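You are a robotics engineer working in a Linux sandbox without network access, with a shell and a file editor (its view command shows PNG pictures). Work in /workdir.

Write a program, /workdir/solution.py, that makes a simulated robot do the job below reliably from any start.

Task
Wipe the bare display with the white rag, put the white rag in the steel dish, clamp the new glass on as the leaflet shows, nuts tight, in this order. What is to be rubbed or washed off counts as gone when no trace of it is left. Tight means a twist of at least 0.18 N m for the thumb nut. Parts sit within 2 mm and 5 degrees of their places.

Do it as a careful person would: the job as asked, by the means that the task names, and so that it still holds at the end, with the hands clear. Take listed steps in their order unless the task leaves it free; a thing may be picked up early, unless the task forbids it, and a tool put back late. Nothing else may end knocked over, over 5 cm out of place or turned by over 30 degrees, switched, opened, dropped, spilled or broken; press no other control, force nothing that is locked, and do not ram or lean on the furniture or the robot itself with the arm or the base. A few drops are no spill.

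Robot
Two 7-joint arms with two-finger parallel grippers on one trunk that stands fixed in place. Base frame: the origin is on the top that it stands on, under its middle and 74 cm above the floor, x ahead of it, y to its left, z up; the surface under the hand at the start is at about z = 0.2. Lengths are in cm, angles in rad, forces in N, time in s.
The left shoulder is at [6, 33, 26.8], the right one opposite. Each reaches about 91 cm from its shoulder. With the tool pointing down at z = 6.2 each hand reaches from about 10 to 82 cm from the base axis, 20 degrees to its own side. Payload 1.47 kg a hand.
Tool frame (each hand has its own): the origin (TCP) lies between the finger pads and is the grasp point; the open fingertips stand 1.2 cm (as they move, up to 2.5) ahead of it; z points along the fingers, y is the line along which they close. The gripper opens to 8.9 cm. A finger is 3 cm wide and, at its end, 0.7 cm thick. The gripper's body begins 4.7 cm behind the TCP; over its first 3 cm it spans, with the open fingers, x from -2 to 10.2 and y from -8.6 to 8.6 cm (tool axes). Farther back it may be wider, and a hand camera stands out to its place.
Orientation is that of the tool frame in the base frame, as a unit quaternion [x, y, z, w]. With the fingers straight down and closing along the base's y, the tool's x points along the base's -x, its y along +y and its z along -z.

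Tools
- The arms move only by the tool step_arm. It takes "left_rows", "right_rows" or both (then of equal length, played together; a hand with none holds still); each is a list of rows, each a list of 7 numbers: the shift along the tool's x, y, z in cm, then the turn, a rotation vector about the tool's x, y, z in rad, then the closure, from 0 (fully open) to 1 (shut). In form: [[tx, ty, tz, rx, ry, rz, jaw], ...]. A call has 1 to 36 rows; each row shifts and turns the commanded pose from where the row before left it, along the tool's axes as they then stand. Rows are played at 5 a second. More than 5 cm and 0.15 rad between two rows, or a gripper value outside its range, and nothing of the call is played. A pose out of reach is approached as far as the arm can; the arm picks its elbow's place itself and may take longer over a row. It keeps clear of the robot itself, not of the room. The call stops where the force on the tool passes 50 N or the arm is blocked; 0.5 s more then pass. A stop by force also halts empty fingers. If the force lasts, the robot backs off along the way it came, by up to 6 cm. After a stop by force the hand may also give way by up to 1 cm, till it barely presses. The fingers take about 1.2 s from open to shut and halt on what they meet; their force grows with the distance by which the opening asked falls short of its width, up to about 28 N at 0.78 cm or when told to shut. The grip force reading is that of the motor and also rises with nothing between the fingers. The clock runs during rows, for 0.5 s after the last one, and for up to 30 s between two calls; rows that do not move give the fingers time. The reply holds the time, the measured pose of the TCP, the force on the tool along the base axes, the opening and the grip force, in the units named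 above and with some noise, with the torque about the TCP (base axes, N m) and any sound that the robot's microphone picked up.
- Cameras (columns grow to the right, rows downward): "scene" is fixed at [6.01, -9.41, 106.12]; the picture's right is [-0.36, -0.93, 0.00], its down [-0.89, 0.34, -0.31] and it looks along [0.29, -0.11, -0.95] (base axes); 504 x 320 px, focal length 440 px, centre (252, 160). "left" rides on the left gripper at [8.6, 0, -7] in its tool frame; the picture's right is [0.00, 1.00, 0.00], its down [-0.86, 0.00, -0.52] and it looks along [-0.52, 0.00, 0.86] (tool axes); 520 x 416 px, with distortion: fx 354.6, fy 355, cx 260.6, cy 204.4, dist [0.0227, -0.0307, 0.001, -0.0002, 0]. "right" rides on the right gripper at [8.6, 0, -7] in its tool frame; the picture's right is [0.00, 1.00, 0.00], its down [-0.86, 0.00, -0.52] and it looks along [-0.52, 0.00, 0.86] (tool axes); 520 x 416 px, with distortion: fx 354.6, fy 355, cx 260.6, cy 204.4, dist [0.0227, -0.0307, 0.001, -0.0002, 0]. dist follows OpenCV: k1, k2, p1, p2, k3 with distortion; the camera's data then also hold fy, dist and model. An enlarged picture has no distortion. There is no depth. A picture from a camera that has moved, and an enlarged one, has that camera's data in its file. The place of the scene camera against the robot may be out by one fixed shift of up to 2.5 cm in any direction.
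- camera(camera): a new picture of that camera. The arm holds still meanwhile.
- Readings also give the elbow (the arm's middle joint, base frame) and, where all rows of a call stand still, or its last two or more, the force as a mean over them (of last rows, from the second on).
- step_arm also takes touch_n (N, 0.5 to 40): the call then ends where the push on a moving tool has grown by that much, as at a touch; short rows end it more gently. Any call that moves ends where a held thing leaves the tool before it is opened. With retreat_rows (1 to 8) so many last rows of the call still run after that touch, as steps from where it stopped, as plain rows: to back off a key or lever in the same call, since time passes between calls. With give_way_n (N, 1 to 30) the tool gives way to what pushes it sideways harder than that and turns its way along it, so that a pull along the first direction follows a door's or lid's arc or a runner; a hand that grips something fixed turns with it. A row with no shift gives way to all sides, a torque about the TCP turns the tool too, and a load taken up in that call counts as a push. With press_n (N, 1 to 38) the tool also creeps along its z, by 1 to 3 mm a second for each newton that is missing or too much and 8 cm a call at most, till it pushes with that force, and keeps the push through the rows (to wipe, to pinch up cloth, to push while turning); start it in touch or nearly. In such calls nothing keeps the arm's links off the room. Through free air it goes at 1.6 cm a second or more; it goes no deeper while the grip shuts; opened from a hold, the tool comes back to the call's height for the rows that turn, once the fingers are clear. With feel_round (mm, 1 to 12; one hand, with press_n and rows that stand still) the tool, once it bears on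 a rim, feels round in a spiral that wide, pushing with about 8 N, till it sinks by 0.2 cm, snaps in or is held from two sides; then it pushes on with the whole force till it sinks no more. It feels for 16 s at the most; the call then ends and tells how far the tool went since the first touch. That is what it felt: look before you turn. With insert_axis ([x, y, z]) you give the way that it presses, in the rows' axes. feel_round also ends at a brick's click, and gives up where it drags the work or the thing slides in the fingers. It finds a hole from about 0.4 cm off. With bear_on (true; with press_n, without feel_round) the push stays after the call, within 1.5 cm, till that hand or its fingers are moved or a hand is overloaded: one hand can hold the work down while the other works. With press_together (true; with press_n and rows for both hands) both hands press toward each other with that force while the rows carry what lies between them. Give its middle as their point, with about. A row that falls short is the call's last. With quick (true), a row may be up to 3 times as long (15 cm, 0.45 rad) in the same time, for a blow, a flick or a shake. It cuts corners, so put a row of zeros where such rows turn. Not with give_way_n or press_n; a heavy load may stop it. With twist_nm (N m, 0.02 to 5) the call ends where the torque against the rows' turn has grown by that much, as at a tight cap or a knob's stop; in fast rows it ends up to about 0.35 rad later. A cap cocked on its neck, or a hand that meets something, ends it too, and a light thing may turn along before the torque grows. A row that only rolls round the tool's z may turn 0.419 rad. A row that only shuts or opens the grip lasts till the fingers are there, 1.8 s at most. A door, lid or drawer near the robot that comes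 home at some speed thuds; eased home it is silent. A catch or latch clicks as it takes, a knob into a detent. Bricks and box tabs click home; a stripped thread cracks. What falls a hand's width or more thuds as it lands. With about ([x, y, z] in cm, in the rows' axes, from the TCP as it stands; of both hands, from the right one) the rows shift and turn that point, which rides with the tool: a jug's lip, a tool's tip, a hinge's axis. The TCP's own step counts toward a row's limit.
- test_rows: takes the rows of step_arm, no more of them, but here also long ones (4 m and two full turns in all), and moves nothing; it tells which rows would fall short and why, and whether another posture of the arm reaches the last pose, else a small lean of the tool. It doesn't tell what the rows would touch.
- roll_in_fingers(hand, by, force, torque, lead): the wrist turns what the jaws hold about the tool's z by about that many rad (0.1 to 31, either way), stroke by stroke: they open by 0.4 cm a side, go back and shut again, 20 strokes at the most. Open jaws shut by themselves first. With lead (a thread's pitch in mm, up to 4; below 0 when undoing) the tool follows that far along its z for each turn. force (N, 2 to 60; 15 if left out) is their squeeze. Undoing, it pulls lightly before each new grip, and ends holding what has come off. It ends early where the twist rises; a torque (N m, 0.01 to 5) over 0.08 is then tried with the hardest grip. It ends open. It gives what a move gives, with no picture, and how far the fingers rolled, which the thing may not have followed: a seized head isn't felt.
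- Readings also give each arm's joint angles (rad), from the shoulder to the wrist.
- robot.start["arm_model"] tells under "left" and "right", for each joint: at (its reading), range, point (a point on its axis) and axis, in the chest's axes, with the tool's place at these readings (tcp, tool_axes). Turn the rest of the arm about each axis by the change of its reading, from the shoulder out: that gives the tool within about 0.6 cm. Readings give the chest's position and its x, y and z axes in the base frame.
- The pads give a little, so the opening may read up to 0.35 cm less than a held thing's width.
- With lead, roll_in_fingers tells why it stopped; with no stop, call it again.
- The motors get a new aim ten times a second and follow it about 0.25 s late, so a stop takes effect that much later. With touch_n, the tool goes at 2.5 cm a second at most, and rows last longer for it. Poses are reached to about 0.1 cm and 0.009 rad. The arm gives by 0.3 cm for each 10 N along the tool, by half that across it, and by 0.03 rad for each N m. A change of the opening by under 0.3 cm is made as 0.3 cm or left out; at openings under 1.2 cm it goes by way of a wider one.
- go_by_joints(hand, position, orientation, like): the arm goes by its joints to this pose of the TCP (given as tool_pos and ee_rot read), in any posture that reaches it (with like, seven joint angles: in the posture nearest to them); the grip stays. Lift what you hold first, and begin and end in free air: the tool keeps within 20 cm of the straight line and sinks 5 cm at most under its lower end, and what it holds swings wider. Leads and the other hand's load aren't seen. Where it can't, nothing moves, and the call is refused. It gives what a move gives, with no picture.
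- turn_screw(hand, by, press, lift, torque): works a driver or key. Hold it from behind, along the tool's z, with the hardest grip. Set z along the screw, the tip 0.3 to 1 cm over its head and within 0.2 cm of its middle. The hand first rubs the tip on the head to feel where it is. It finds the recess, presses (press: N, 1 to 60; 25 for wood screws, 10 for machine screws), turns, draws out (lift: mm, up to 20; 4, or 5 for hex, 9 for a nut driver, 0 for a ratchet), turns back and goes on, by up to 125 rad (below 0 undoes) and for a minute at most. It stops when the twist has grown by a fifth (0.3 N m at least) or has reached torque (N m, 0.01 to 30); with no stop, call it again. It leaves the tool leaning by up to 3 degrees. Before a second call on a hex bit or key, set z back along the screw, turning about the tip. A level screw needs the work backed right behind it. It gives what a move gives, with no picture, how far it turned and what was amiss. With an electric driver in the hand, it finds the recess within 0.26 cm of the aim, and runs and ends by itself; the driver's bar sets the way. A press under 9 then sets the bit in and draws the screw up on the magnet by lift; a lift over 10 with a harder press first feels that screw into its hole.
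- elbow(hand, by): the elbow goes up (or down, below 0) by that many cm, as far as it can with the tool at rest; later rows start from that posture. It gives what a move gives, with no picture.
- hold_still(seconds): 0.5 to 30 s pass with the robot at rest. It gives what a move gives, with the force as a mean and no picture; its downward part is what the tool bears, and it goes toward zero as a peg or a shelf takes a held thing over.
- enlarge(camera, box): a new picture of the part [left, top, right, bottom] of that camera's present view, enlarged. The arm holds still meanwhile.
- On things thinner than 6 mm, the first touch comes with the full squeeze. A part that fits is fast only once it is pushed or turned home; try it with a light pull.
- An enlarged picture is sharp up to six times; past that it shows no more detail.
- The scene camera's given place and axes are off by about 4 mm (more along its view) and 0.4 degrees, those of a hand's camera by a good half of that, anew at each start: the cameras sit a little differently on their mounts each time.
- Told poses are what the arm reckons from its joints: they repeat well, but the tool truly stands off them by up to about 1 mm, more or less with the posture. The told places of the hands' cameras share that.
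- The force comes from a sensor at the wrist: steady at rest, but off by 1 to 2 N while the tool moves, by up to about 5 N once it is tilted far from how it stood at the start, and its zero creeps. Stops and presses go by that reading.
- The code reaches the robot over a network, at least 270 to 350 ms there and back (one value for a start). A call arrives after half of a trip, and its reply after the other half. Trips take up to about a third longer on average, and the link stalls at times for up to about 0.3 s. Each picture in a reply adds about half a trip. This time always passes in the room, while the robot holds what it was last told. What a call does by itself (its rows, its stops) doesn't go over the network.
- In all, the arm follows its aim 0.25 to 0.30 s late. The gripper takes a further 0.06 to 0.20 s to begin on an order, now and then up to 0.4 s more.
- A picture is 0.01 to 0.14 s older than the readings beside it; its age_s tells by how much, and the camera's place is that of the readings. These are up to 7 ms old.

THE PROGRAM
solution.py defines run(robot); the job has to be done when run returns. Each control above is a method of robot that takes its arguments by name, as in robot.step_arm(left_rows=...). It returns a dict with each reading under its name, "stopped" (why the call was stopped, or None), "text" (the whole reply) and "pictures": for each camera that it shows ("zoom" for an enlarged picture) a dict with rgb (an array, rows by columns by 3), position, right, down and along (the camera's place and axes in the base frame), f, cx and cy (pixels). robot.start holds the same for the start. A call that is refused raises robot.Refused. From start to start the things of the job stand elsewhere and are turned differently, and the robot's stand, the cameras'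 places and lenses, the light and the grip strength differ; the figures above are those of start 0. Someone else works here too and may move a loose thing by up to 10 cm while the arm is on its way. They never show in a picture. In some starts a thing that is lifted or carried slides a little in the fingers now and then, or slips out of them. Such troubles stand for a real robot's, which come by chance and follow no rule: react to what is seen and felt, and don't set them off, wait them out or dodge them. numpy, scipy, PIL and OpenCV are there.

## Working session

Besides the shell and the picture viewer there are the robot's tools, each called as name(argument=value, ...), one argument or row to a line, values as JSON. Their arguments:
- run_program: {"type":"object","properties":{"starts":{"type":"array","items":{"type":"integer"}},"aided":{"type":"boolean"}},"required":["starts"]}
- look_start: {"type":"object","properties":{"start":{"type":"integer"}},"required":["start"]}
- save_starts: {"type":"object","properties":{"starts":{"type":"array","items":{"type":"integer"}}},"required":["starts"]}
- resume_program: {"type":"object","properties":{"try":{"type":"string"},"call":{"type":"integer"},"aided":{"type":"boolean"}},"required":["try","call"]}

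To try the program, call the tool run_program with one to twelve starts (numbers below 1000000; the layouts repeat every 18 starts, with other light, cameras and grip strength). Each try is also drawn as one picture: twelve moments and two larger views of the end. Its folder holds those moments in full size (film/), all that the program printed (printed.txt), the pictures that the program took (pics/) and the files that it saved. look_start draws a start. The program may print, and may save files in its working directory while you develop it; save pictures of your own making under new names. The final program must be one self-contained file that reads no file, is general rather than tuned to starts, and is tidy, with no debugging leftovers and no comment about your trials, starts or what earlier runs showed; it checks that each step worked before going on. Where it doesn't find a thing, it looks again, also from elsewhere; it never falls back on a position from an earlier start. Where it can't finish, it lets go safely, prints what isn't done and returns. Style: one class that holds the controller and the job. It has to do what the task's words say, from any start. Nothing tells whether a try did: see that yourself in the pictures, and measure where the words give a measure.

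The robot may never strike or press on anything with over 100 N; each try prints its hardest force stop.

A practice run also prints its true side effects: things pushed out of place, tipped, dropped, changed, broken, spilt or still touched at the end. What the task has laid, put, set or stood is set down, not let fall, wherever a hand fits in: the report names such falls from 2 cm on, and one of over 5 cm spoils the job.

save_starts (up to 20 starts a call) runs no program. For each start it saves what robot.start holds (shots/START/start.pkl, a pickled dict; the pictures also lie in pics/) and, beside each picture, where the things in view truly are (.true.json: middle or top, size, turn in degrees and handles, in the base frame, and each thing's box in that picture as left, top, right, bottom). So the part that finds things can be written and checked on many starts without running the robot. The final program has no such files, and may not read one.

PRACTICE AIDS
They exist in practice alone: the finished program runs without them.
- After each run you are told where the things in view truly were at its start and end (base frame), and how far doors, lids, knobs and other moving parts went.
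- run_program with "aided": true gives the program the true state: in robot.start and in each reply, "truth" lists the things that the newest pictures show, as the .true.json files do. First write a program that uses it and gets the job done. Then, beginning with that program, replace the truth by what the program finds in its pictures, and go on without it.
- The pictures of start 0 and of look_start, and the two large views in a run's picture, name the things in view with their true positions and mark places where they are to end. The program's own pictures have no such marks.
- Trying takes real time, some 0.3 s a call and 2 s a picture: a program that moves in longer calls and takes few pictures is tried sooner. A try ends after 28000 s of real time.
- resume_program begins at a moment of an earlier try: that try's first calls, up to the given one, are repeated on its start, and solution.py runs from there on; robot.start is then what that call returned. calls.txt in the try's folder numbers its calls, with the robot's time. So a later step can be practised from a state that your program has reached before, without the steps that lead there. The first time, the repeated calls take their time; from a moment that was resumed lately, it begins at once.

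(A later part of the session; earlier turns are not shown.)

```bash
cd /workdir && cat dev/harness.py && cat dev/st.sh dev/lg.sh && ls runs | tail -30
```

```text
import sys,pickle,time,os; sys.path.insert(0,os.path.dirname(os.path.abspath(__file__)))
from job import *
import job as J
np.set_printoptions(precision=2,suppress=True,linewidth=200)
NAMES={'rag':'white rag','dish':'steel dish','end guide':'end guide','display':'bare display','glass':'cover glass','pad':'silicone pad','pressure plate':'pressure plate','washer':'nylon washer','nut':'thumb nut'}
def P(T): return '(%.2f %.2f %.2f %.1f° t%.1f)'%(*T[:3,3],np.degrees(heading_of(T)),np.degrees(tilt_of(T)))
class Dev(Job):
    count=0; tag='v'; skip=(); first=0; last=99; after=False; drops={}
    def __init__(s,robot):
        s.rng=np.random.default_rng(int(sum(np.asarray(p['rgb']).sum() for p in robot.start.get('pictures',{}).values()))); s.truth={}; s.t0=time.time(); s.seen=[]
        super().__init__(robot); s.note(robot.start)
    def note_truth(s,r):
        s.seen=r.get('truth') or []
        for t in s.seen:
            c=t.get('centre') or t.get('top'); s.truth[(t['name'],)+tuple(np.round(np.array(c[:2])/4))]=t
    def true(s,kind,pose):
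        c=[t for t in s.seen if t['name']==NAMES.get(kind.name) and 'centre' in t]
        if not c: return ''
        t=min(c,key=lambda t:np.hypot(*(np.array(t['centre'][:2])-pose[:2,3])))
        return 'TRUE %s %s y%s t%s'%(t['centre'][:2],t.get('foot_top_z'),t.get('yaw'),t.get('tilt'))
    def say(s,*a): print('[%6.1f|%5.0f]'%(s.state['time'],time.time()-s.t0),*a)
    def call(s,control,**a):
        try: r=super().call(control,**a)
        except s.robot.Refused as e:
            s.say('   REFUSED',control,str(e)[:200],{k:np.round(v,2).tolist() for k,v in a.items() if k in('position','like')}); raise
        except RuntimeError:
            s.say('   LOST in',control,s.state['stopped'],[s.state[h+'_tool_pos'] for h in HANDS],[s.width(h) for h in HANDS]); raise
        if control=='go_by_joints':
            d=np.abs(s.joints(a['hand'])-a['like']).max()
            if d>0.25: s.say('   posture off',d.round(2),np.array(a['like']),s.joints(a['hand']))
        if control=='roll_in_fingers': s.say('   roll',a['hand'],a['by'],r.get('fingers rolled'),r.get('strokes'),r['stopped'],P(s.tool(a['hand'])))
        elif r['stopped'] and not('touch_n' in a and 'as much as was asked' in r['stopped']): s.say('   STOPPED',control,r['stopped'][:200])
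        if 'feel_round' in a: s.say('   FELT',{k:v for k,v in r.items() if not k.startswith(('left','right','chest','text','pict','time','stopped','truth'))})
        return r
    def look(s,hand):
        v=super().look(hand); s.count+=1
        d={k:getattr(v,k) for k in('hand','tool','opening','told','focal','centre','lens','arms')}
        d.update(rgb=v.rgb.astype(np.uint8),truth=list(s.truth.values()),now=s.seen,time=s.state['time'],mount=s.mount[hand],leaflet=s.leaflet,jig=s.jig.get(hand),aim=s.aim[hand],cast=v.cast)
        d['load']=None if s.load[hand] is None else (s.load[hand].kind.name,s.load[hand].in_hand)
        pickle.dump(d,open(f'v{s.count:03d}_{s.tag}_{sys._getframe(1).f_code.co_name}.pkl','wb'))
        return v
    def persist(s,step,*a):
        k=[x.kind.name.split()[-1] for x in a if hasattr(x,'kind')]
        s.tag=k[0] if k else step.__name__.split('_')[-1]
        s.nstep=getattr(s,'nstep',-1)+1
        if s.nstep<s.first or s.nstep>s.last or step.__name__ in s.skip or (k and k[0] in s.skip): return True
        pickle.dump({n:getattr(s,n) for n in('things','jig','mount','cast','leaflet','mat','rest','smear','aim','opening','links','chest','state')}|{'state':{n:v for n,v in s.state.items() if n not in('pictures','text','truth')}},open(f'state{s.nstep:02d}.st','wb'))
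        if s.after:
            s.after=False; h=max(HANDS,key=lambda h:apart(s.tool(h),level(*PARKING[h,s.style(h)]))); a[0].pose=at_height(flat(s.tool(h)),MAT); a[0].upset=True
        s.say('==',step.__name__,*k,'#%d'%s.nstep); s.t1=s.state['time']+100*(step.__name__=='wipe_display'); s.late=0; ok=super().persist(step,*a)
        if s.drops and not ok and s.nstep>2 and step.__name__ not in('recover','park'):
            print('Not done',step.__name__,*k); s.lenient=True; s.t1=s.state['time']; super().persist(s.recover); return True
        if step.__name__=='measure_jig': h=a[0][0]; s.say('  jig',P(s.jig[h]),s.mount[h][:3,3],np.degrees(turn_of(s.mount[h])))
        if step.__name__=='survey': s.say('  leaflet',s.leaflet is not None and P(s.leaflet))
        return ok
    def note(s,thing,found=None):
        if found is None: return s.note_truth(thing)
        ok=super().note(thing,found); found=sorted(found,key=lambda x:-x.score-x.support); who=sys._getframe(1).f_code.co_name
        s.say('  '+who,s.count,thing.kind.name,ok,P(thing.pose) if thing.pose is not None else None,' '.join('%.2f+%.2f/%.2f'%(x.score,x.support,x.seen) for x in found[:3]),[round(x.area) for x in found if hasattr(x,'area')] or '',s.true(thing.kind,thing.pose) if who!='survey' and thing.pose is not None else '')
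        return ok
    def confirm(s,thing,view):
        ok=super().confirm(thing,view)
        if thing.examined: f=FITS[-1]; s.say('  verify',s.count,ok,P(f.pose),'%.2f/%.2f'%(f.support,f.seen))
        return ok
    def search(s,thing):
        if s.drops and s.state['time']-s.t1>s.cap: raise RuntimeError('time')
        return super().search(thing)
    lenient=False
    def fetch(s,*a):
        if s.drops and s.state['time']-s.t1>s.cap: raise RuntimeError('time')
        return super().fetch(*a)
    cap=170
    def take(s,thing,plan):
        s.say('  take',plan.arm,P(plan.pose),'open %.1f merit %.2f'%(plan.opening,plan.merit),'off %.1f'%-plan.in_hand[0,3],'FEEL'*int(plan.feel),'RELAY'*plan.relay); super().take(thing,plan)
        if not thing.kind.soft and s.rng.random()<s.drops.get(thing.kind.name.split()[-1],0) and not getattr(thing,'dropped',0):
            thing.dropped=1; h=plan.arm[0]; share=s.rng.choice([0,0,.3,.6,1.0]); p=s.tool(h).copy(); j=s.jig[h]
            p[:2,3]+=share*((j[:2,3]+s.rng.normal(0,2,2) if not thing.kind.soft else s.all_of(DISPLAY)[0].pose[:2,3])-p[:2,3])
            if share: s.travel(plan.arm,p)
            else: s.slide(h,lifted(s.aim[h],-s.rng.uniform(0,3)))
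            s.say('  DROP',share,P(s.tool(h))); QUIET.append(1)
            jaw=max(0,1-(thing.kind.size[1]*(not thing.kind.soft)+0.8+2*thing.kind.soft)/8.89); was=1-s.opening[h]/8.89
            way=j[:3,3]-s.tool(h)[:3,3]; way[2]=0; way=(way/np.linalg.norm(way))@s.tool(h)[:3,:3]*(s.rng.uniform(0.5,3) if 0<share<1 else 0)
            rows=[[*map(float,way),0,0,0,float(np.clip(x,0,1))] for x in (was,jaw,jaw,jaw)]
            s.robot.step_arm(**{h+'_rows':rows}); s.call('hold_still',seconds=0.6) if 0 else None
            s.state.update(s.robot.hold_still(seconds=0.6)); s.aim[h]=s.tool(h); s.slide(h,s.aim[h])
    def go(s,arm,pose):
        h=arm[0]; t=s.load[h]
        if t is not None and t.kind.soft and 'rag' in s.drops:
            if not hasattr(s,'when'): s.when=[int(s.rng.choice([0,0,1,2,3,4])),int(s.rng.integers(8,14))]; s.gone=0
            s.gone+=1
            if s.gone-1 in s.when:
                s.rise(h); a=s.tool(h); share=s.rng.choice([0,0,.2,.5,.8,1.0]); p=a.copy(); p[:3,3]+=share*(pose[:3,3]-a[:3,3])
                if share: s.travel(arm,p)
                s.say('  DROP',s.gone-1,share,P(s.tool(h))); QUIET.append(1); s.t1+=200
                s.robot.step_arm(**{h+'_rows':[[0,0,0,0,0,0,0.7]]*4})
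                s.state.update(s.robot.hold_still(seconds=0.6)); s.aim[h]=s.tool(h); s.slide(h,s.aim[h])
        return super().go(arm,pose)
    def grip(s,hand,o):
        w=super().grip(hand,o)
        if w>o+0.15 or sys._getframe(1).f_code.co_name=='take': s.say('  grip',w,s.state[hand+'_grasp_force'],P(s.tool(hand)),s.state[hand+'_wrist_force'])
        return w
    def lower(s,hand,z,*a,**k):
        t=super().lower(hand,z,*a,**k); L=s.load[hand]
        if t or L: s.say('  lower to %.2f'%z,'touch' if t else 'free','%.2f'%s.tool(hand)[2,3],'part %.2f'%(s.tool(hand)@L.in_hand)[2,3] if L else '')
        return t
    def check_hold(s,hand):
        L=s.load[hand]; before=L.in_hand
        try: return super().check_hold(hand)
        finally:
            f=HELD[-1]; s.say('  hold',s.count,P(inverse(before)@inverse(s.tool(hand))@f.raw),'%.2f/%.2f'%(f.support,f.seen),'at',P(f.raw),s.true(L.kind,f.raw))
    def sits_at(s,thing,hand,goal):
        ok=super().sits_at(thing,hand,goal); f=FITS[-1]
        s.say('  sits',s.count,ok,P(inverse(goal)@f.pose),'%.2f/%.2f'%(f.support,f.seen),s.true(thing.kind,goal)); return ok or s.lenient or bool(set(s.skip)&set('display glass pad plate washer'.split()))
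    def inspect_face(s,d):
        arm,face=super().inspect_face(d); np.save(f'face{s.count:03d}.npy',face)
        if s.smear is not None: s.faces=getattr(s,'faces',[])+[face]; s.say('  smear %.3f %.3f'%(smear_left(s.smear,face),smear_left(s.smear,np.min(s.faces,0))))
        return arm,face
    def set_upright(s,t,plan):
        s.say('  RIGHT',plan.arm,'goal',P(plan.goal),np.round(s.posture(*plan.arm,plan.goal@inverse(plan.in_hand)),2)); super().set_upright(t,plan); s.t1+=40
    def plan_pull(s,t):
        p=super().plan_pull(t); s.say('  PULL',p and (p.arm,P(p.pose),p.shift[:2,3])); s.t1+=20; return p
    def put_aside(s,arm,goals=None):
        t=s.load[arm[0]]; super().put_aside(arm,goals); s.say('  aside',P(t.pose))
QUIET=[];SEEN=[];HELD=[];FITS=[]
def _wrap():
    a,b,c=J.sightings,J.held_pose,J.fit
    def sightings(*x,**k): r=a(*x,**k); SEEN.extend(r); SEEN.sort(key=lambda s:-s.score-s.support); return r
    def held_pose(*x,**k): r=b(*x,**k); r.raw=r.pose; HELD.append(r); return r
    def fit(*x,**k): r=c(*x,**k); FITS[:]=[r]; return r
    J.sightings,J.held_pose,J.fit=sightings,held_pose,fit
class Spy:
    def __init__(s,r): s.r=r; s.job=None
    def __getattr__(s,n):
        a=getattr(s.r,n)
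        if n in('camera','enlarge'):
            def f(**k):
                r=a(**k); s.job.note(r); return r
            return f
        return a
class Tee:
    def __init__(s): s.f=open('log.txt','w',buffering=1); s.o=sys.stdout; s.on=False
    def write(s,t):
        s.f.write(t)
        if t.startswith(('Not done','The job')) or (t.startswith('Mishap') and not QUIET): s.o.write(t+'\n')
    def flush(s): pass
def make(robot,cls=Dev):
    sys.stdout=Tee(); _wrap()
    sp=Spy(robot); j=cls(sp); sp.job=j; return j
def load(f):
    d=pickle.load(open(f,'rb')); d['rgb']=d['rgb'].astype(np.float32); return Record(**d)
# st.sh RUN STEP [width]
awk -v n="#$2" '/\] ==/{on=($NF==n)} on{sub(/\| *[0-9]+\]/,"]"); gsub(/ +/," "); sub(/; the commanded pose is now the measured one/,""); sub(/the held thing left the tool/,"left"); if($0!~/Mishap: time/)print substr($0,1,'${3:-170}')}' /workdir/runs/$1/log.txt
# lg.sh RUN pattern-of-step  : print the log of steps with a mishap
awk '/\] ==/{if(m)printf "%s",b; b="";m=0} {sub(/\| *[0-9]+\]/,"]"); gsub(/ +/," "); sub(/; the commanded pose is now the measured one/,""); sub(/the held thing left the tool/,"left"); b=b substr($0,1,'${2:-150}') "\n"} /^Mishap/{m=1} END{if(m)printf "%s",b}' /workdir/runs/$1/log.txt
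028_start420
028_start421
028_start422
028_start423
028_start424
028_start425
028_start426
028_start427
028_start428
028_start429
028_start430
028_start431
029_start425
030_start424
031_start421
032_start420
033_start420
034_start424
035_start432
035_start433
035_start434
035_start435
035_start436
035_start437
035_start438
035_start439
035_start440
035_start441
035_start442
035_start443
```

```bash
cd /workdir && sh dev/st.sh 035_start443 3 | cut -c1-200 | head -70
```

```text
[ 74.6] == wipe_display #3
[ 78.2] confirm 13 rag True (38.96 -25.84 0.20 90.0° t0.0) 0.99+0.87/1.00 [21] TRUE [38.9, -26.3] None yNone tNone
[ 78.2] take ('left', 'upright') (38.90 -26.50 3.28 -75.0° t0.0) open 6.8 merit 4.19 off 0.0 
[ 89.4] grip 1.03 22.0 (38.97 -25.84 3.35 -75.2° t0.1) [-1.5, 0.1, 2.4]
[ 96.5] confirm 15 display True (20.16 2.48 1.11 -12.8° t0.7) 0.65+1.00/0.73 TRUE [20.2, 2.6] [1.3, 1.6] y-13.0 t0
[ 104.4] lower to 4.38 touch 4.97 part 1.89
[ 123.3] DROP 4 0.2 (17.28 -0.20 21.04 -12.6° t0.1)
[ 128.3] LOST in step_arm None [[17.28, -0.23, 21.03], [13.98, -57.02, 10.98]] [0.0, 8.88]
Mishap: the rag slipped out of the fingers.
[ 136.9] examine 18 rag True (14.84 -3.37 0.20 -45.0° t0.0) 0.98+0.83/1.00 [38] TRUE [14.6, -3.4] None yNone tNone
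[ 136.9] PULL (('right', 'folded'), '(14.84 -3.37 3.62 -45.0° t0.0)', array([-3.18, -3.18]))
[ 158.6] lower to 2.62 touch 3.12 
[ 177.0] examine 20 rag True (-4.56 -9.28 0.20 -45.0° t0.0) 0.97+0.86/1.00 0.94+0.89/1.00 [14, 42] TRUE [11.4, -6.7] None yNone tNone
Mishap: the right arm could not get to its place.
Mishap: the right arm could not get to its place.
[ 192.1] PULL (('right', 'upright'), '(-4.56 -9.28 4.82 135.0° t0.0)', array([1.5, 0. ]))
Mishap: the right arm could not get to its place.
[ 223.6] examine 23 rag True (11.47 -6.62 0.20 -49.1° t0.0) 0.95+0.89/1.00 [42] TRUE [11.4, -6.7] None yNone tNone
[ 228.6] confirm 24 rag True (11.73 -6.97 0.20 -49.9° t0.0) 0.99+0.89/1.00 [37] TRUE [11.4, -6.7] None yNone tNone
[ 228.6] take ('left', 'upright') (11.47 -6.62 2.63 -49.1° t0.0) open 7.8 merit 3.29 off -0.0 
[ 238.2] grip 0.96 22.2 (11.72 -6.96 2.73 -50.1° t0.2) [0.1, 0.4, 3.1]
[ 243.7] confirm 26 display True (20.07 2.46 1.02 -12.7° t0.5) 0.72+1.00/0.72 TRUE [20.2, 2.6] [1.3, 1.6] y-13.0 t0
[ 243.7] smear 0.002 0.002
[ 251.2] lower to 4.38 touch 4.42 part 1.79
[ 270.6] confirm 28 display True (20.02 2.37 0.97 -12.6° t0.3) 0.71+1.00/0.74 TRUE [20.1, 2.5] [1.3, 1.6] y-13.0 t0
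[ 270.6] smear 0.001 0.001
[ 272.9] DROP 10 0.8 (19.84 3.53 12.06 -12.5° t0.2)
[ 284.8] lower to 4.38 touch 4.43 part 1.80
[ 304.2] confirm 30 display True (20.03 2.34 0.94 -12.6° t0.3) 0.75+1.00/0.73 TRUE [20.2, 2.5] [1.3, 1.6] y-13.0 t0
[ 304.2] smear 0.002 0.002
[ 311.3] lower to 4.38 free 4.36 part 1.73
Mishap: too little of the rag stands out of the fingers.
[ 318.6] lower to 5.63 free 5.57 part 2.94
[ 322.6] lower to 2.08 touch 2.95 part 0.32
[ 326.3] aside (31.99 -0.01 0.20 0.1° t0.0)
[ 329.2] confirm 31 rag True (30.47 0.77 0.20 0.1° t0.0) 0.99+0.85/1.00 [22] TRUE [31.6, 1.0] None yNone tNone
[ 332.6] confirm 32 rag True (30.72 0.73 0.20 0.1° t0.0) 0.99+0.88/1.00 [22] TRUE [31.6, 1.0] None yNone tNone
[ 332.6] take ('left', 'upright') (30.47 0.77 3.28 0.1° t0.0) open 6.8 merit 4.20 off -0.0 
[ 342.8] grip 0.89 22.8 (30.74 0.76 3.28 0.1° t0.2) [0.1, -0.4, 0.2]
[ 348.4] confirm 34 display True (20.02 2.34 0.94 -12.5° t0.2) 0.67+0.96/0.72 TRUE [20.2, 2.5] [1.3, 1.6] y-13.0 t0
[ 348.4] smear 0.001 0.002
[ 355.7] lower to 4.38 touch 4.56 part 1.48
[ 375.1] confirm 36 display True (20.04 2.32 0.91 -12.6° t0.2) 0.49+0.87/0.73 TRUE [20.2, 2.5] [1.3, 1.6] y-13.0 t0
[ 375.1] smear 0.003 0.002
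[ 382.5] lower to 4.38 touch 4.39 part 1.31
[ 402.0] confirm 38 display True (20.04 2.32 0.89 -12.5° t0.1) 0.45+0.87/0.73 TRUE [20.2, 2.5] [1.3, 1.6] y-13.0 t0
[ 402.0] smear 0.001 0.002
[ 409.4] lower to 4.38 touch 4.35 part 1.27
[ 428.8] confirm 40 display True (20.02 2.34 0.89 -12.5° t0.1) 0.44+0.85/0.72 TRUE [20.2, 2.5] [1.3, 1.6] y-13.0 t0
[ 428.8] smear 0.001 0.002
```

```bash
cd /workdir && sh dev/st.sh 035_start443 12 150 | head -40; echo; sh dev/st.sh 035_start436 13 150 | head -40; echo; for r in runs/027_*; do awk '/\] ==/{on=($NF=="#3")} on&&/lower to/{printf "%s ",$(NF-2)} END{print ""}' $r/log.txt; done
```

```text
[ 446.8] == place_on_jig nut #12
Mishap: the right arm could not get to its place.
Mishap: the right arm could not get to its place.
[ 458.9] confirm 43 nut True (22.14 -6.94 0.24 0.0° t0.0) 0.97+0.90/1.00 TRUE [22.1, -6.9] [0.2, 1.6] y-56.0 t0
[ 458.9] take ('left', 'upright') (22.13 -6.96 2.98 -60.0° t0.0) open 4.2 merit 3.87 off 0.0 
[ 468.4] grip 2.81 20.4 (22.13 -6.92 2.94 -60.1° t0.1) [0.1, -0.3, 0.9]
[ 471.6] DROP 0.6 (26.94 -15.60 9.80 -60.1° t0.1)
[ 476.1] LOST in step_arm None [[29.65, -26.94, 9.78], [-4.48, -10.13, 23.2]] [2.09, 4.13]
Mishap: the nut slipped out of the fingers.
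[ 521.6] examine 47 nut True (36.26 -18.28 0.55 -62.5° t24.7) 0.69+0.93/1.00 0.69+0.92/1.00 0.69+0.92/1.00 TRUE [36.0, -18.4] [-0.3, 2.6] y-154.0 t25
[ 521.6] PULL None
Mishap: the nut is out of reach.
[ 565.3] examine 49 nut True (36.25 -18.29 0.53 -65.1° t23.6) 0.70+0.92/1.00 0.70+0.92/1.00 0.70+0.91/1.00 TRUE [36.0, -18.4] [-0.3, 2.6] y-154.0 t25
[ 565.3] PULL None
Mishap: the nut is out of reach.
[ 594.9] examine 51 nut True (36.26 -18.24 0.58 -66.0° t25.0) 0.67+0.85/1.00 0.67+0.83/1.00 0.67+0.83/1.00 TRUE [36.0, -18.4] [-0.3, 2.6] y-154.0 t25
[ 594.9] PULL None
Mishap: the nut is out of reach.
Not done place_on_jig nut

[ 790.0] == place_on_jig nut #13
[ 796.1] confirm 84 nut True (41.83 7.53 0.26 0.0° t0.0) 0.97+0.94/1.00 TRUE [41.8, 7.6] [0.2, 1.6] y42.0 t0
[ 796.1] take ('right', 'folded') (42.03 7.70 2.98 -180.0° t0.0) open 4.2 merit 4.19 off 0.0 
[ 805.8] grip 2.8 21.3 (41.80 7.54 2.95 -179.8° t0.3) [0.3, -0.2, 0.0]
[ 809.9] DROP 0.6 (32.18 -13.24 9.80 -179.7° t0.3)
[ 814.6] LOST in step_arm None [[28.07, 47.97, 21.99], [28.89, -22.59, 9.78]] [8.15, 2.08]
Mishap: the nut slipped out of the fingers.
[ 830.3] examine 88 nut True (35.07 -23.47 1.64 171.0° t0.7) 0.46+0.79/1.00 0.45+0.77/1.00 0.44+0.67/1.00 TRUE [35.1, -23.4] [0.2, 1.6] y129.0 t180
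[ 830.3] PULL (('right', 'folded'), '(35.06 -23.47 3.56 -99.0° t0.0)', array([-0. , -2.75]))
[ 852.5] lower to 2.56 touch 4.01 
[ 865.5] examine 90 nut True (35.09 -24.50 1.65 -170.8° t0.5) 0.47+0.84/1.00 0.47+0.84/1.00 0.47+0.83/1.00 TRUE [35.1, -24.4] [0.2, 1.6] y128.0 t180
[ 865.5] PULL (('right', 'folded'), '(35.09 -24.50 3.57 -80.8° t0.0)', array([-0. , -2.75]))
[ 890.1] lower to 2.57 touch 4.01 
[ 902.6] examine 92 nut True (35.08 -25.34 1.65 164.7° t0.9) 0.59+0.96/1.00 0.59+0.96/1.00 0.59+0.95/1.00 
[ 902.6] PULL (('right', 'folded'), '(35.08 -25.36 3.57 -105.3° t0.0)', array([-0. , -2.75]))
[ 925.7] lower to 2.57 touch 4.02 
[ 939.1] examine 94 nut True (35.06 -26.32 1.60 -154.5° t1.2) 0.61+0.93/1.00 0.60+0.91/1.00 0.60+0.91/1.00 TRUE [35.0, -26.2] [0.2, 1.6] y128.0 t180
[ 939.1] PULL (('right', 'folded'), '(35.04 -26.34 3.52 -64.5° t0.0)', array([ 1.05, -2.54]))
[ 962.2] lower to 2.52 touch 4.02 
[ 979.7] examine 96 nut True (35.37 -27.21 1.64 150.1° t2.0) 0.62+0.91/1.00 0.62+0.91/1.00 0.61+0.91/1.00 TRUE [35.4, -27.1] [0.2, 1.6] y128.0 t180
[ 979.7] PULL (('right', 'folded'), '(35.35 -27.20 3.56 150.1° t0.0)', array([ 1.05, -2.54]))
[1001.0] lower to 2.56 touch 4.01 
[1015.8] examine 98 nut True (35.80 -28.26 1.62 -142.9° t0.7) 0.62+0.93/1.00 0.62+0.93/1.00 0.59+0.65/1.00 TRUE [35.8, -28.2] [0.2, 1.6] y128.0 t180
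[1015.8] PULL (('right', 'folded'), '(35.79 -28.26 3.55 -142.9° t0.0)', array([ 1.77, -1.77]))
[1034.3] lower to 2.55 touch 4.03 
[1055.9] examine 100 nut True (36.39 -28.85 1.62 153.1° t0.9) 0.58+0.93/1.00 0.58+0.92/1.00 0.58+0.92/1.00 
[1055.9] RIGHT ('right', 'upright') goal (38.00 -29.07 1.31 90.0° t78.5) [-1.81 1.19 1.07 2.42 -0.12 0.94 -2.08]
[1069.7] take ('right', 'upright') (37.09 -29.65 2.90 -48.0° t8.6) open 3.5 merit -0.97 off 0.6 FEEL 
[1077.1] lower to 2.36 touch 2.85 
[1079.6] grip 2.8 21.8 (37.17 -29.65 2.90 -47.8° t8.6) [0.2, 1.7, 3.1]
[1089.4] lower to 4.68 free 4.63 part 2.95
[1092.1] lower to 1.28 touch 3.40 part 1.72
[1113.3] examine 102 nut True (38.38 -31.36 1.52 179.9° t89.7) 0.50+0.85/1.00 0.50+0.85/1.00 0.50+0.85/1.00 TRUE [38.4, -30.6] [-0.3, 3.3] y178.0 t90
[1113.3] RIGHT ('right', 'upright') goal (40.00 -29.07 1.31 90.0° t78.5) [-1.69 1.15 1.03 2.36 -0. 0.91 -2.16]
[1138.7] take ('right', 'upright') (38.44 -30.04 3.27 87.4° t8.6) open 4.2 merit 3.18 off -0.0 
[1147.4] grip 2.6 16.3 (38.44 -30.01 3.31 87.3° t8.8) [-0.3, 0.2, -0.1]
[1157.7] lower to 3.90 free 3.89 part 2.99
[1159.5] lower to 0.50 touch 3.27 part 2.36
Not done place_on_jig nut

4.68 4.70 4.78 4.76 4.79 4.76 
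5.01 4.86 4.87 
4.90 4.86 4.82 
4.83 4.84 4.96 
4.93 4.90 4.87 
4.89 4.89 4.91 
4.88 4.82 5.03 
4.97 4.80 4.77 
4.88 4.80 4.63 
4.90 4.75 4.79 
4.76 4.75 4.78 
4.97 4.86 4.92 
```

```bash
cd /workdir && cat dev/off.py dev/p2.py dev/p1.py; sh dev/st.sh 035_start432 0 170 | head -40
```

```text
from harness import *
import glob,os
START=pickle.load(open('/workdir/shots/0/start.pkl','rb'))
class Fake:
    start=START
    class Refused(Exception): pass
KINDS={k.name:k for k in (BED,RAG,DISH,GUIDE,DISPLAY,GLASS,PAD,PLATE,WASHER,NUT)}
def offjob():
    return Job(Fake())
def dload(j,f):
    v=load(f)
    if not hasattr(v,'arms'):
        v.arms={h:(pointing_down(0,-200,0,0) if h=='right' else pointing_down(0,200,0,0),np.array([j.links[h].points[0]]+[(0,300,0)]*6,float)) for h in HANDS}
    if hasattr(v,'mount'): j.mount[v.hand]=v.mount; j.leaflet=v.leaflet; j.cast[v.hand]=v.cast
    j.load[v.hand]=Record(kind=KINDS.get(v.load[0],PAD),in_hand=v.load[1]) if v.load else None
    v.file=f
    return j.develop(v)
def truths(v,kind,now=False):
    if kind is BED:
        r=[t for t in v.truth if t['name']=='white rag'][0]['centre']; return [level(round(r[0]-10.9),round(r[1]+6.4),1.4,np.pi/2)]
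    return [level(*t['centre'][:2],np.mean(t.get('foot_top_z',[.2,2.1]))-kind.size[2]/2,np.radians(t.get('yaw',0))+(np.pi if kind is GUIDE else 0)) for t in (v.now if now else v.truth) if t['name']==NAMES[kind.name]]
def draw(v,kind,pose,im=None,sc=1):
    if im is None: im=cv2.resize(np.ascontiguousarray(np.clip(v.rgb*1.3,0,255)[...,::-1]).astype(np.uint8),None,fx=sc,fy=sc,interpolation=cv2.INTER_CUBIC)
    e=find_edges(v,kind,pose,0.05)
    for p,w,o,s in zip(project(v,apply(pose,e.points)),e.weight,e.offset,e.seen):
        cv2.circle(im,tuple(np.round(((p+.5)*sc-.5)*8).astype(int)),8,(0,255,0) if w>0.15 and abs(o)<1.2 else (0,0,255) if s else (255,0,255),-1,cv2.LINE_AA,3)
    return im
def grid(ims,cols,f='/workdir/dev/m.png'):
    ims=list(ims)
    while len(ims)%cols: ims.append(ims[0]*0)
    cv2.imwrite(f,np.vstack([np.hstack(ims[i:i+cols]) for i in range(0,len(ims),cols)]))
RUNS=sorted(glob.glob('/workdir/runs/01[78]_*'))
from off import *
import __main__,time
rng=np.random.default_rng(1)
def state(f):
    d=pickle.load(open(f,'rb')); j=offjob(); vars(j).update(d)
    for t in j.things: t.kind=KINDS[t.kind.name]
    return j
if __name__=='__main__':
  R=[]
  for run in (420,421,424,426,429,430):
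    j=state(f'/workdir/runs/028_start{run}/state12.st'); t=j.all_of(NUT)[0]
    for k in range(8):
        x,y=rng.uniform(20,50),j.jig['right'][1,3]+rng.uniform(-42,40)
        if min(distance_to(o,np.array([x,y])) for o,_ in j.obstacles(t))<1.4: continue
        flip=k%2; t.pose=level(x,y,0.2+(0.45 if flip else 1.35),rng.uniform(-3,3))@frame(turn=(0,np.pi/(2-flip),0))@inverse(NUT.middle); t.examined=True
        t0=time.time(); p=j.plan_righting(t); t1=time.time()-t0
        if p is None: q=j.plan_pull(t); print(run,'%.0f %.0f'%(x,y),flip,'none',len(j.grasps(t,NUT.offsets)),'pull',q and q.shift[:2,3],'%.0fs'%t1); continue
        a=j.posture(*p.arm,at_height(p.pose,HOVER)); h=p.arm[0]; j.load[h]=Record(kind=NUT,in_hand=p.in_hand); j.state[h+'_width']=2.7; out=[]
        for z in (HOVER,):
            b=j.posture(*p.arm,at_height(p.goal@inverse(p.in_hand),z)); w=None if b is None else j.route(*p.arm,a,b); out.append('x' if b is None else w and len(w)); w=j.route(*p.arm,b,j.posture(*p.arm,pointing_down(*PARKING[p.arm],0))); out.append(w and len(w))
        j.load[h]=None; print(run,'%.0f %.0f'%(x,y),flip,p.arm,P(p.goal),out,'%.0fs'%t1)
from off import *
for r in RUNS[:int(sys.argv[1])]:
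    j=offjob(); F=sorted(glob.glob(r+'/v*survey.pkl')); V=[dload(j,f) for f in F]; t0=time.time()
    it=iter(V); j.look_from=lambda *a:next(it,None)
    def nosearch(t): print('   SEARCH',t.kind.name); t.pose=truths(V[-1],t.kind)[0]
    j.search=nosearch
    j.survey()
    L=[t for t in V[-1].truth if t['name']=='leaflet'][0]; T=level(*L['centre'][:2],0,np.radians(L['yaw']))@frame((0,-9.65,0))
    print(r[-12:],'leaflet',j.leaflet is not None and P(inverse(T)@j.leaflet),' '.join('%s %.2f'%(t.kind.name[:4],min(apart(t.pose,x) for x in truths(V[-1],t.kind))) for t in j.things),'%.0fs'%(time.time()-t0))
    jig=at_height(truths(V[-1],BED)[0],0); j.jig={'left':jig,'right':jig}; j.mat=mat_in(j.overview)
    j.state['right_joint angles']=j.posture('right','folded',pointing_down(*PARKING[ARMS[0]],0)).tolist()
    t0=time.time(); out=[]
    any_way=np.pi/4*np.array([0,4,2,6,1,3,5,7])
    todo=[(j.all_of(RAG)[0],j.turned(DISPLAY,lifted(j.lying(j.all_of(DISPLAY)[0]),.3)))]
    for k,al,tu in ((GUIDE,-GUIDE_ALONG,[0]),(DISPLAY,0,[np.pi]),(GLASS,0,[0,np.pi]),(PAD,0,[0,np.pi]),(PLATE,0,[0,np.pi]),(WASHER,0,any_way),(NUT,0,any_way)):
        ts=sorted(j.all_of(k),key=lambda t:t.pose[1,3])
        for i,t in enumerate(ts): todo.append((t,[jig@level((-9.6,9.6)[i] if len(ts)>1 else al,0,k.seat,a) for a in tu]))
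    for t,goals in todo:
        p=j.plan_fetch(t,goals)
        if p is None: out.append(t.kind.name+' NONE'); continue
        rel='RELAY '*p.relay
        out.append('%s%s %s%s o%.1f w%.1f m%.1f%s'%(rel,t.kind.name[:4],p.arm[0][0],p.arm[1][0],-p.in_hand[0,3],p.opening-t.kind.size[1],p.merit,' FEEL' if p.feel else ''))
        t.pose=goals[0] if t.kind is not RAG else j.all_of(DISH)[0].pose
    print('    ',' | '.join(out),'%.0fs'%(time.time()-t0))
[ 0.0] == survey #0
[ 33.9] survey 4 jig True (28.16 -24.98 1.36 89.7° t0.3) 0.83+1.00/1.00 
[ 33.9] survey 4 dish True (41.65 -19.48 0.21 90.1° t0.4) 0.77+0.63/1.00 
[ 33.9] survey 4 rag True (39.20 -31.90 0.20 90.0° t0.0) 0.97+0.90/1.00 [18] 
[ 33.9] survey 4 display True (24.92 -6.25 1.25 -2.5° t0.6) 0.71+0.87/1.00 
[ 33.9] survey 4 glass True (25.59 4.66 1.18 177.2° t0.5) 0.80+0.99/1.00 
[ 33.9] survey 4 end guide False None 0.67+0.49/1.00 
[ 33.9] survey 4 pad True (39.70 -45.84 0.14 39.9° t0.2) 0.89+1.00/1.00 0.55+0.54/1.00 
[ 33.9] survey 4 pressure plate True (19.39 -51.23 0.14 13.1° t1.1) 0.84+0.98/1.00 
[ 33.9] survey 4 washer True (34.71 -54.93 0.18 0.0° t0.0) 0.84+0.79/1.00 0.79+0.75/1.00 
[ 33.9] survey 4 washer True (39.68 -36.85 0.21 0.0° t0.0) 0.84+0.79/1.00 0.79+0.75/1.00 0.46+0.19/1.00 
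[ 33.9] survey 4 nut True (42.34 9.37 0.24 0.0° t0.1) 0.86+0.69/1.00 
[ 33.9] survey 4 nut True (46.83 -3.95 0.21 0.0° t0.1) 0.85+0.71/1.00 0.86+0.69/1.00 
Mishap: the end guide was not found.
[ 181.8] survey 24 jig True (28.16 -25.01 1.35 89.7° t0.3) 0.82+1.00/1.00 
[ 181.8] survey 24 dish True (41.67 -19.47 0.21 89.8° t0.2) 0.77+0.62/1.00 
[ 181.8] survey 24 rag True (39.20 -31.90 0.20 90.0° t0.0) 0.98+0.88/1.00 [18] 
[ 181.8] survey 24 display True (24.93 -6.23 1.24 -2.5° t0.7) 0.72+0.89/1.00 
[ 181.8] survey 24 glass True (25.58 4.68 1.21 177.3° t0.6) 0.82+0.98/1.00 
[ 181.8] survey 24 end guide False None 0.67+0.47/1.00 
[ 181.8] survey 24 pad True (39.66 -45.86 0.14 39.9° t0.2) 0.90+1.00/1.00 0.56+0.54/1.00 
[ 181.8] survey 24 pressure plate True (19.34 -51.23 0.13 13.0° t1.1) 0.85+1.00/1.00 
[ 181.8] survey 24 washer True (34.67 -54.95 0.18 0.0° t0.0) 0.87+0.83/1.00 0.79+0.79/1.00 
[ 181.8] survey 24 washer True (39.67 -36.90 0.18 0.0° t0.0) 0.87+0.83/1.00 0.79+0.79/1.00 0.46+0.12/1.00 
[ 181.8] survey 24 nut True (42.33 9.36 0.24 0.0° t0.1) 0.86+0.69/1.00 
[ 181.8] survey 24 nut True (46.85 -3.94 0.21 0.0° t0.1) 0.85+0.71/1.00 0.86+0.69/1.00 
[ 213.4] survey 28 jig True (28.15 -24.94 1.37 89.8° t0.3) 0.84+1.00/1.00 
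[ 213.4] survey 28 dish True (41.67 -19.42 0.21 90.2° t0.4) 0.77+0.63/1.00 
[ 213.4] survey 28 rag True (39.10 -31.80 0.20 90.0° t0.0) 0.98+0.90/1.00 [18] 
[ 213.4] survey 28 display True (24.91 -6.19 1.24 -2.6° t0.7) 0.71+0.86/1.00 
[ 213.4] survey 28 glass True (25.59 4.68 1.20 177.4° t0.6) 0.83+0.99/1.00 
[ 213.4] survey 28 end guide True (29.41 -68.70 0.22 -76.6° t0.2) 0.67+0.56/1.00 
[ 213.4] survey 28 pad True (39.70 -45.87 0.14 39.9° t0.2) 0.89+1.00/1.00 0.55+0.54/1.00 
[ 213.4] survey 28 pressure plate True (19.39 -51.23 0.14 13.0° t1.1) 0.85+0.98/1.00 
[ 213.4] survey 28 washer True (34.70 -54.94 0.18 0.0° t0.0) 0.85+0.79/1.00 0.80+0.77/1.00 
[ 213.4] survey 28 washer True (39.67 -36.82 0.20 0.0° t0.0) 0.85+0.79/1.00 0.80+0.77/1.00 0.47+0.12/1.00 
[ 213.4] survey 28 nut True (42.34 9.37 0.24 0.0° t0.1) 0.87+0.69/1.00 
[ 213.4] survey 28 nut True (46.84 -3.89 0.21 0.0° t0.0) 0.85+0.71/1.00 0.87+0.69/1.00 
[ 213.4] leaflet (52.25 -35.50 0.00 -101.0° t0.0)
```

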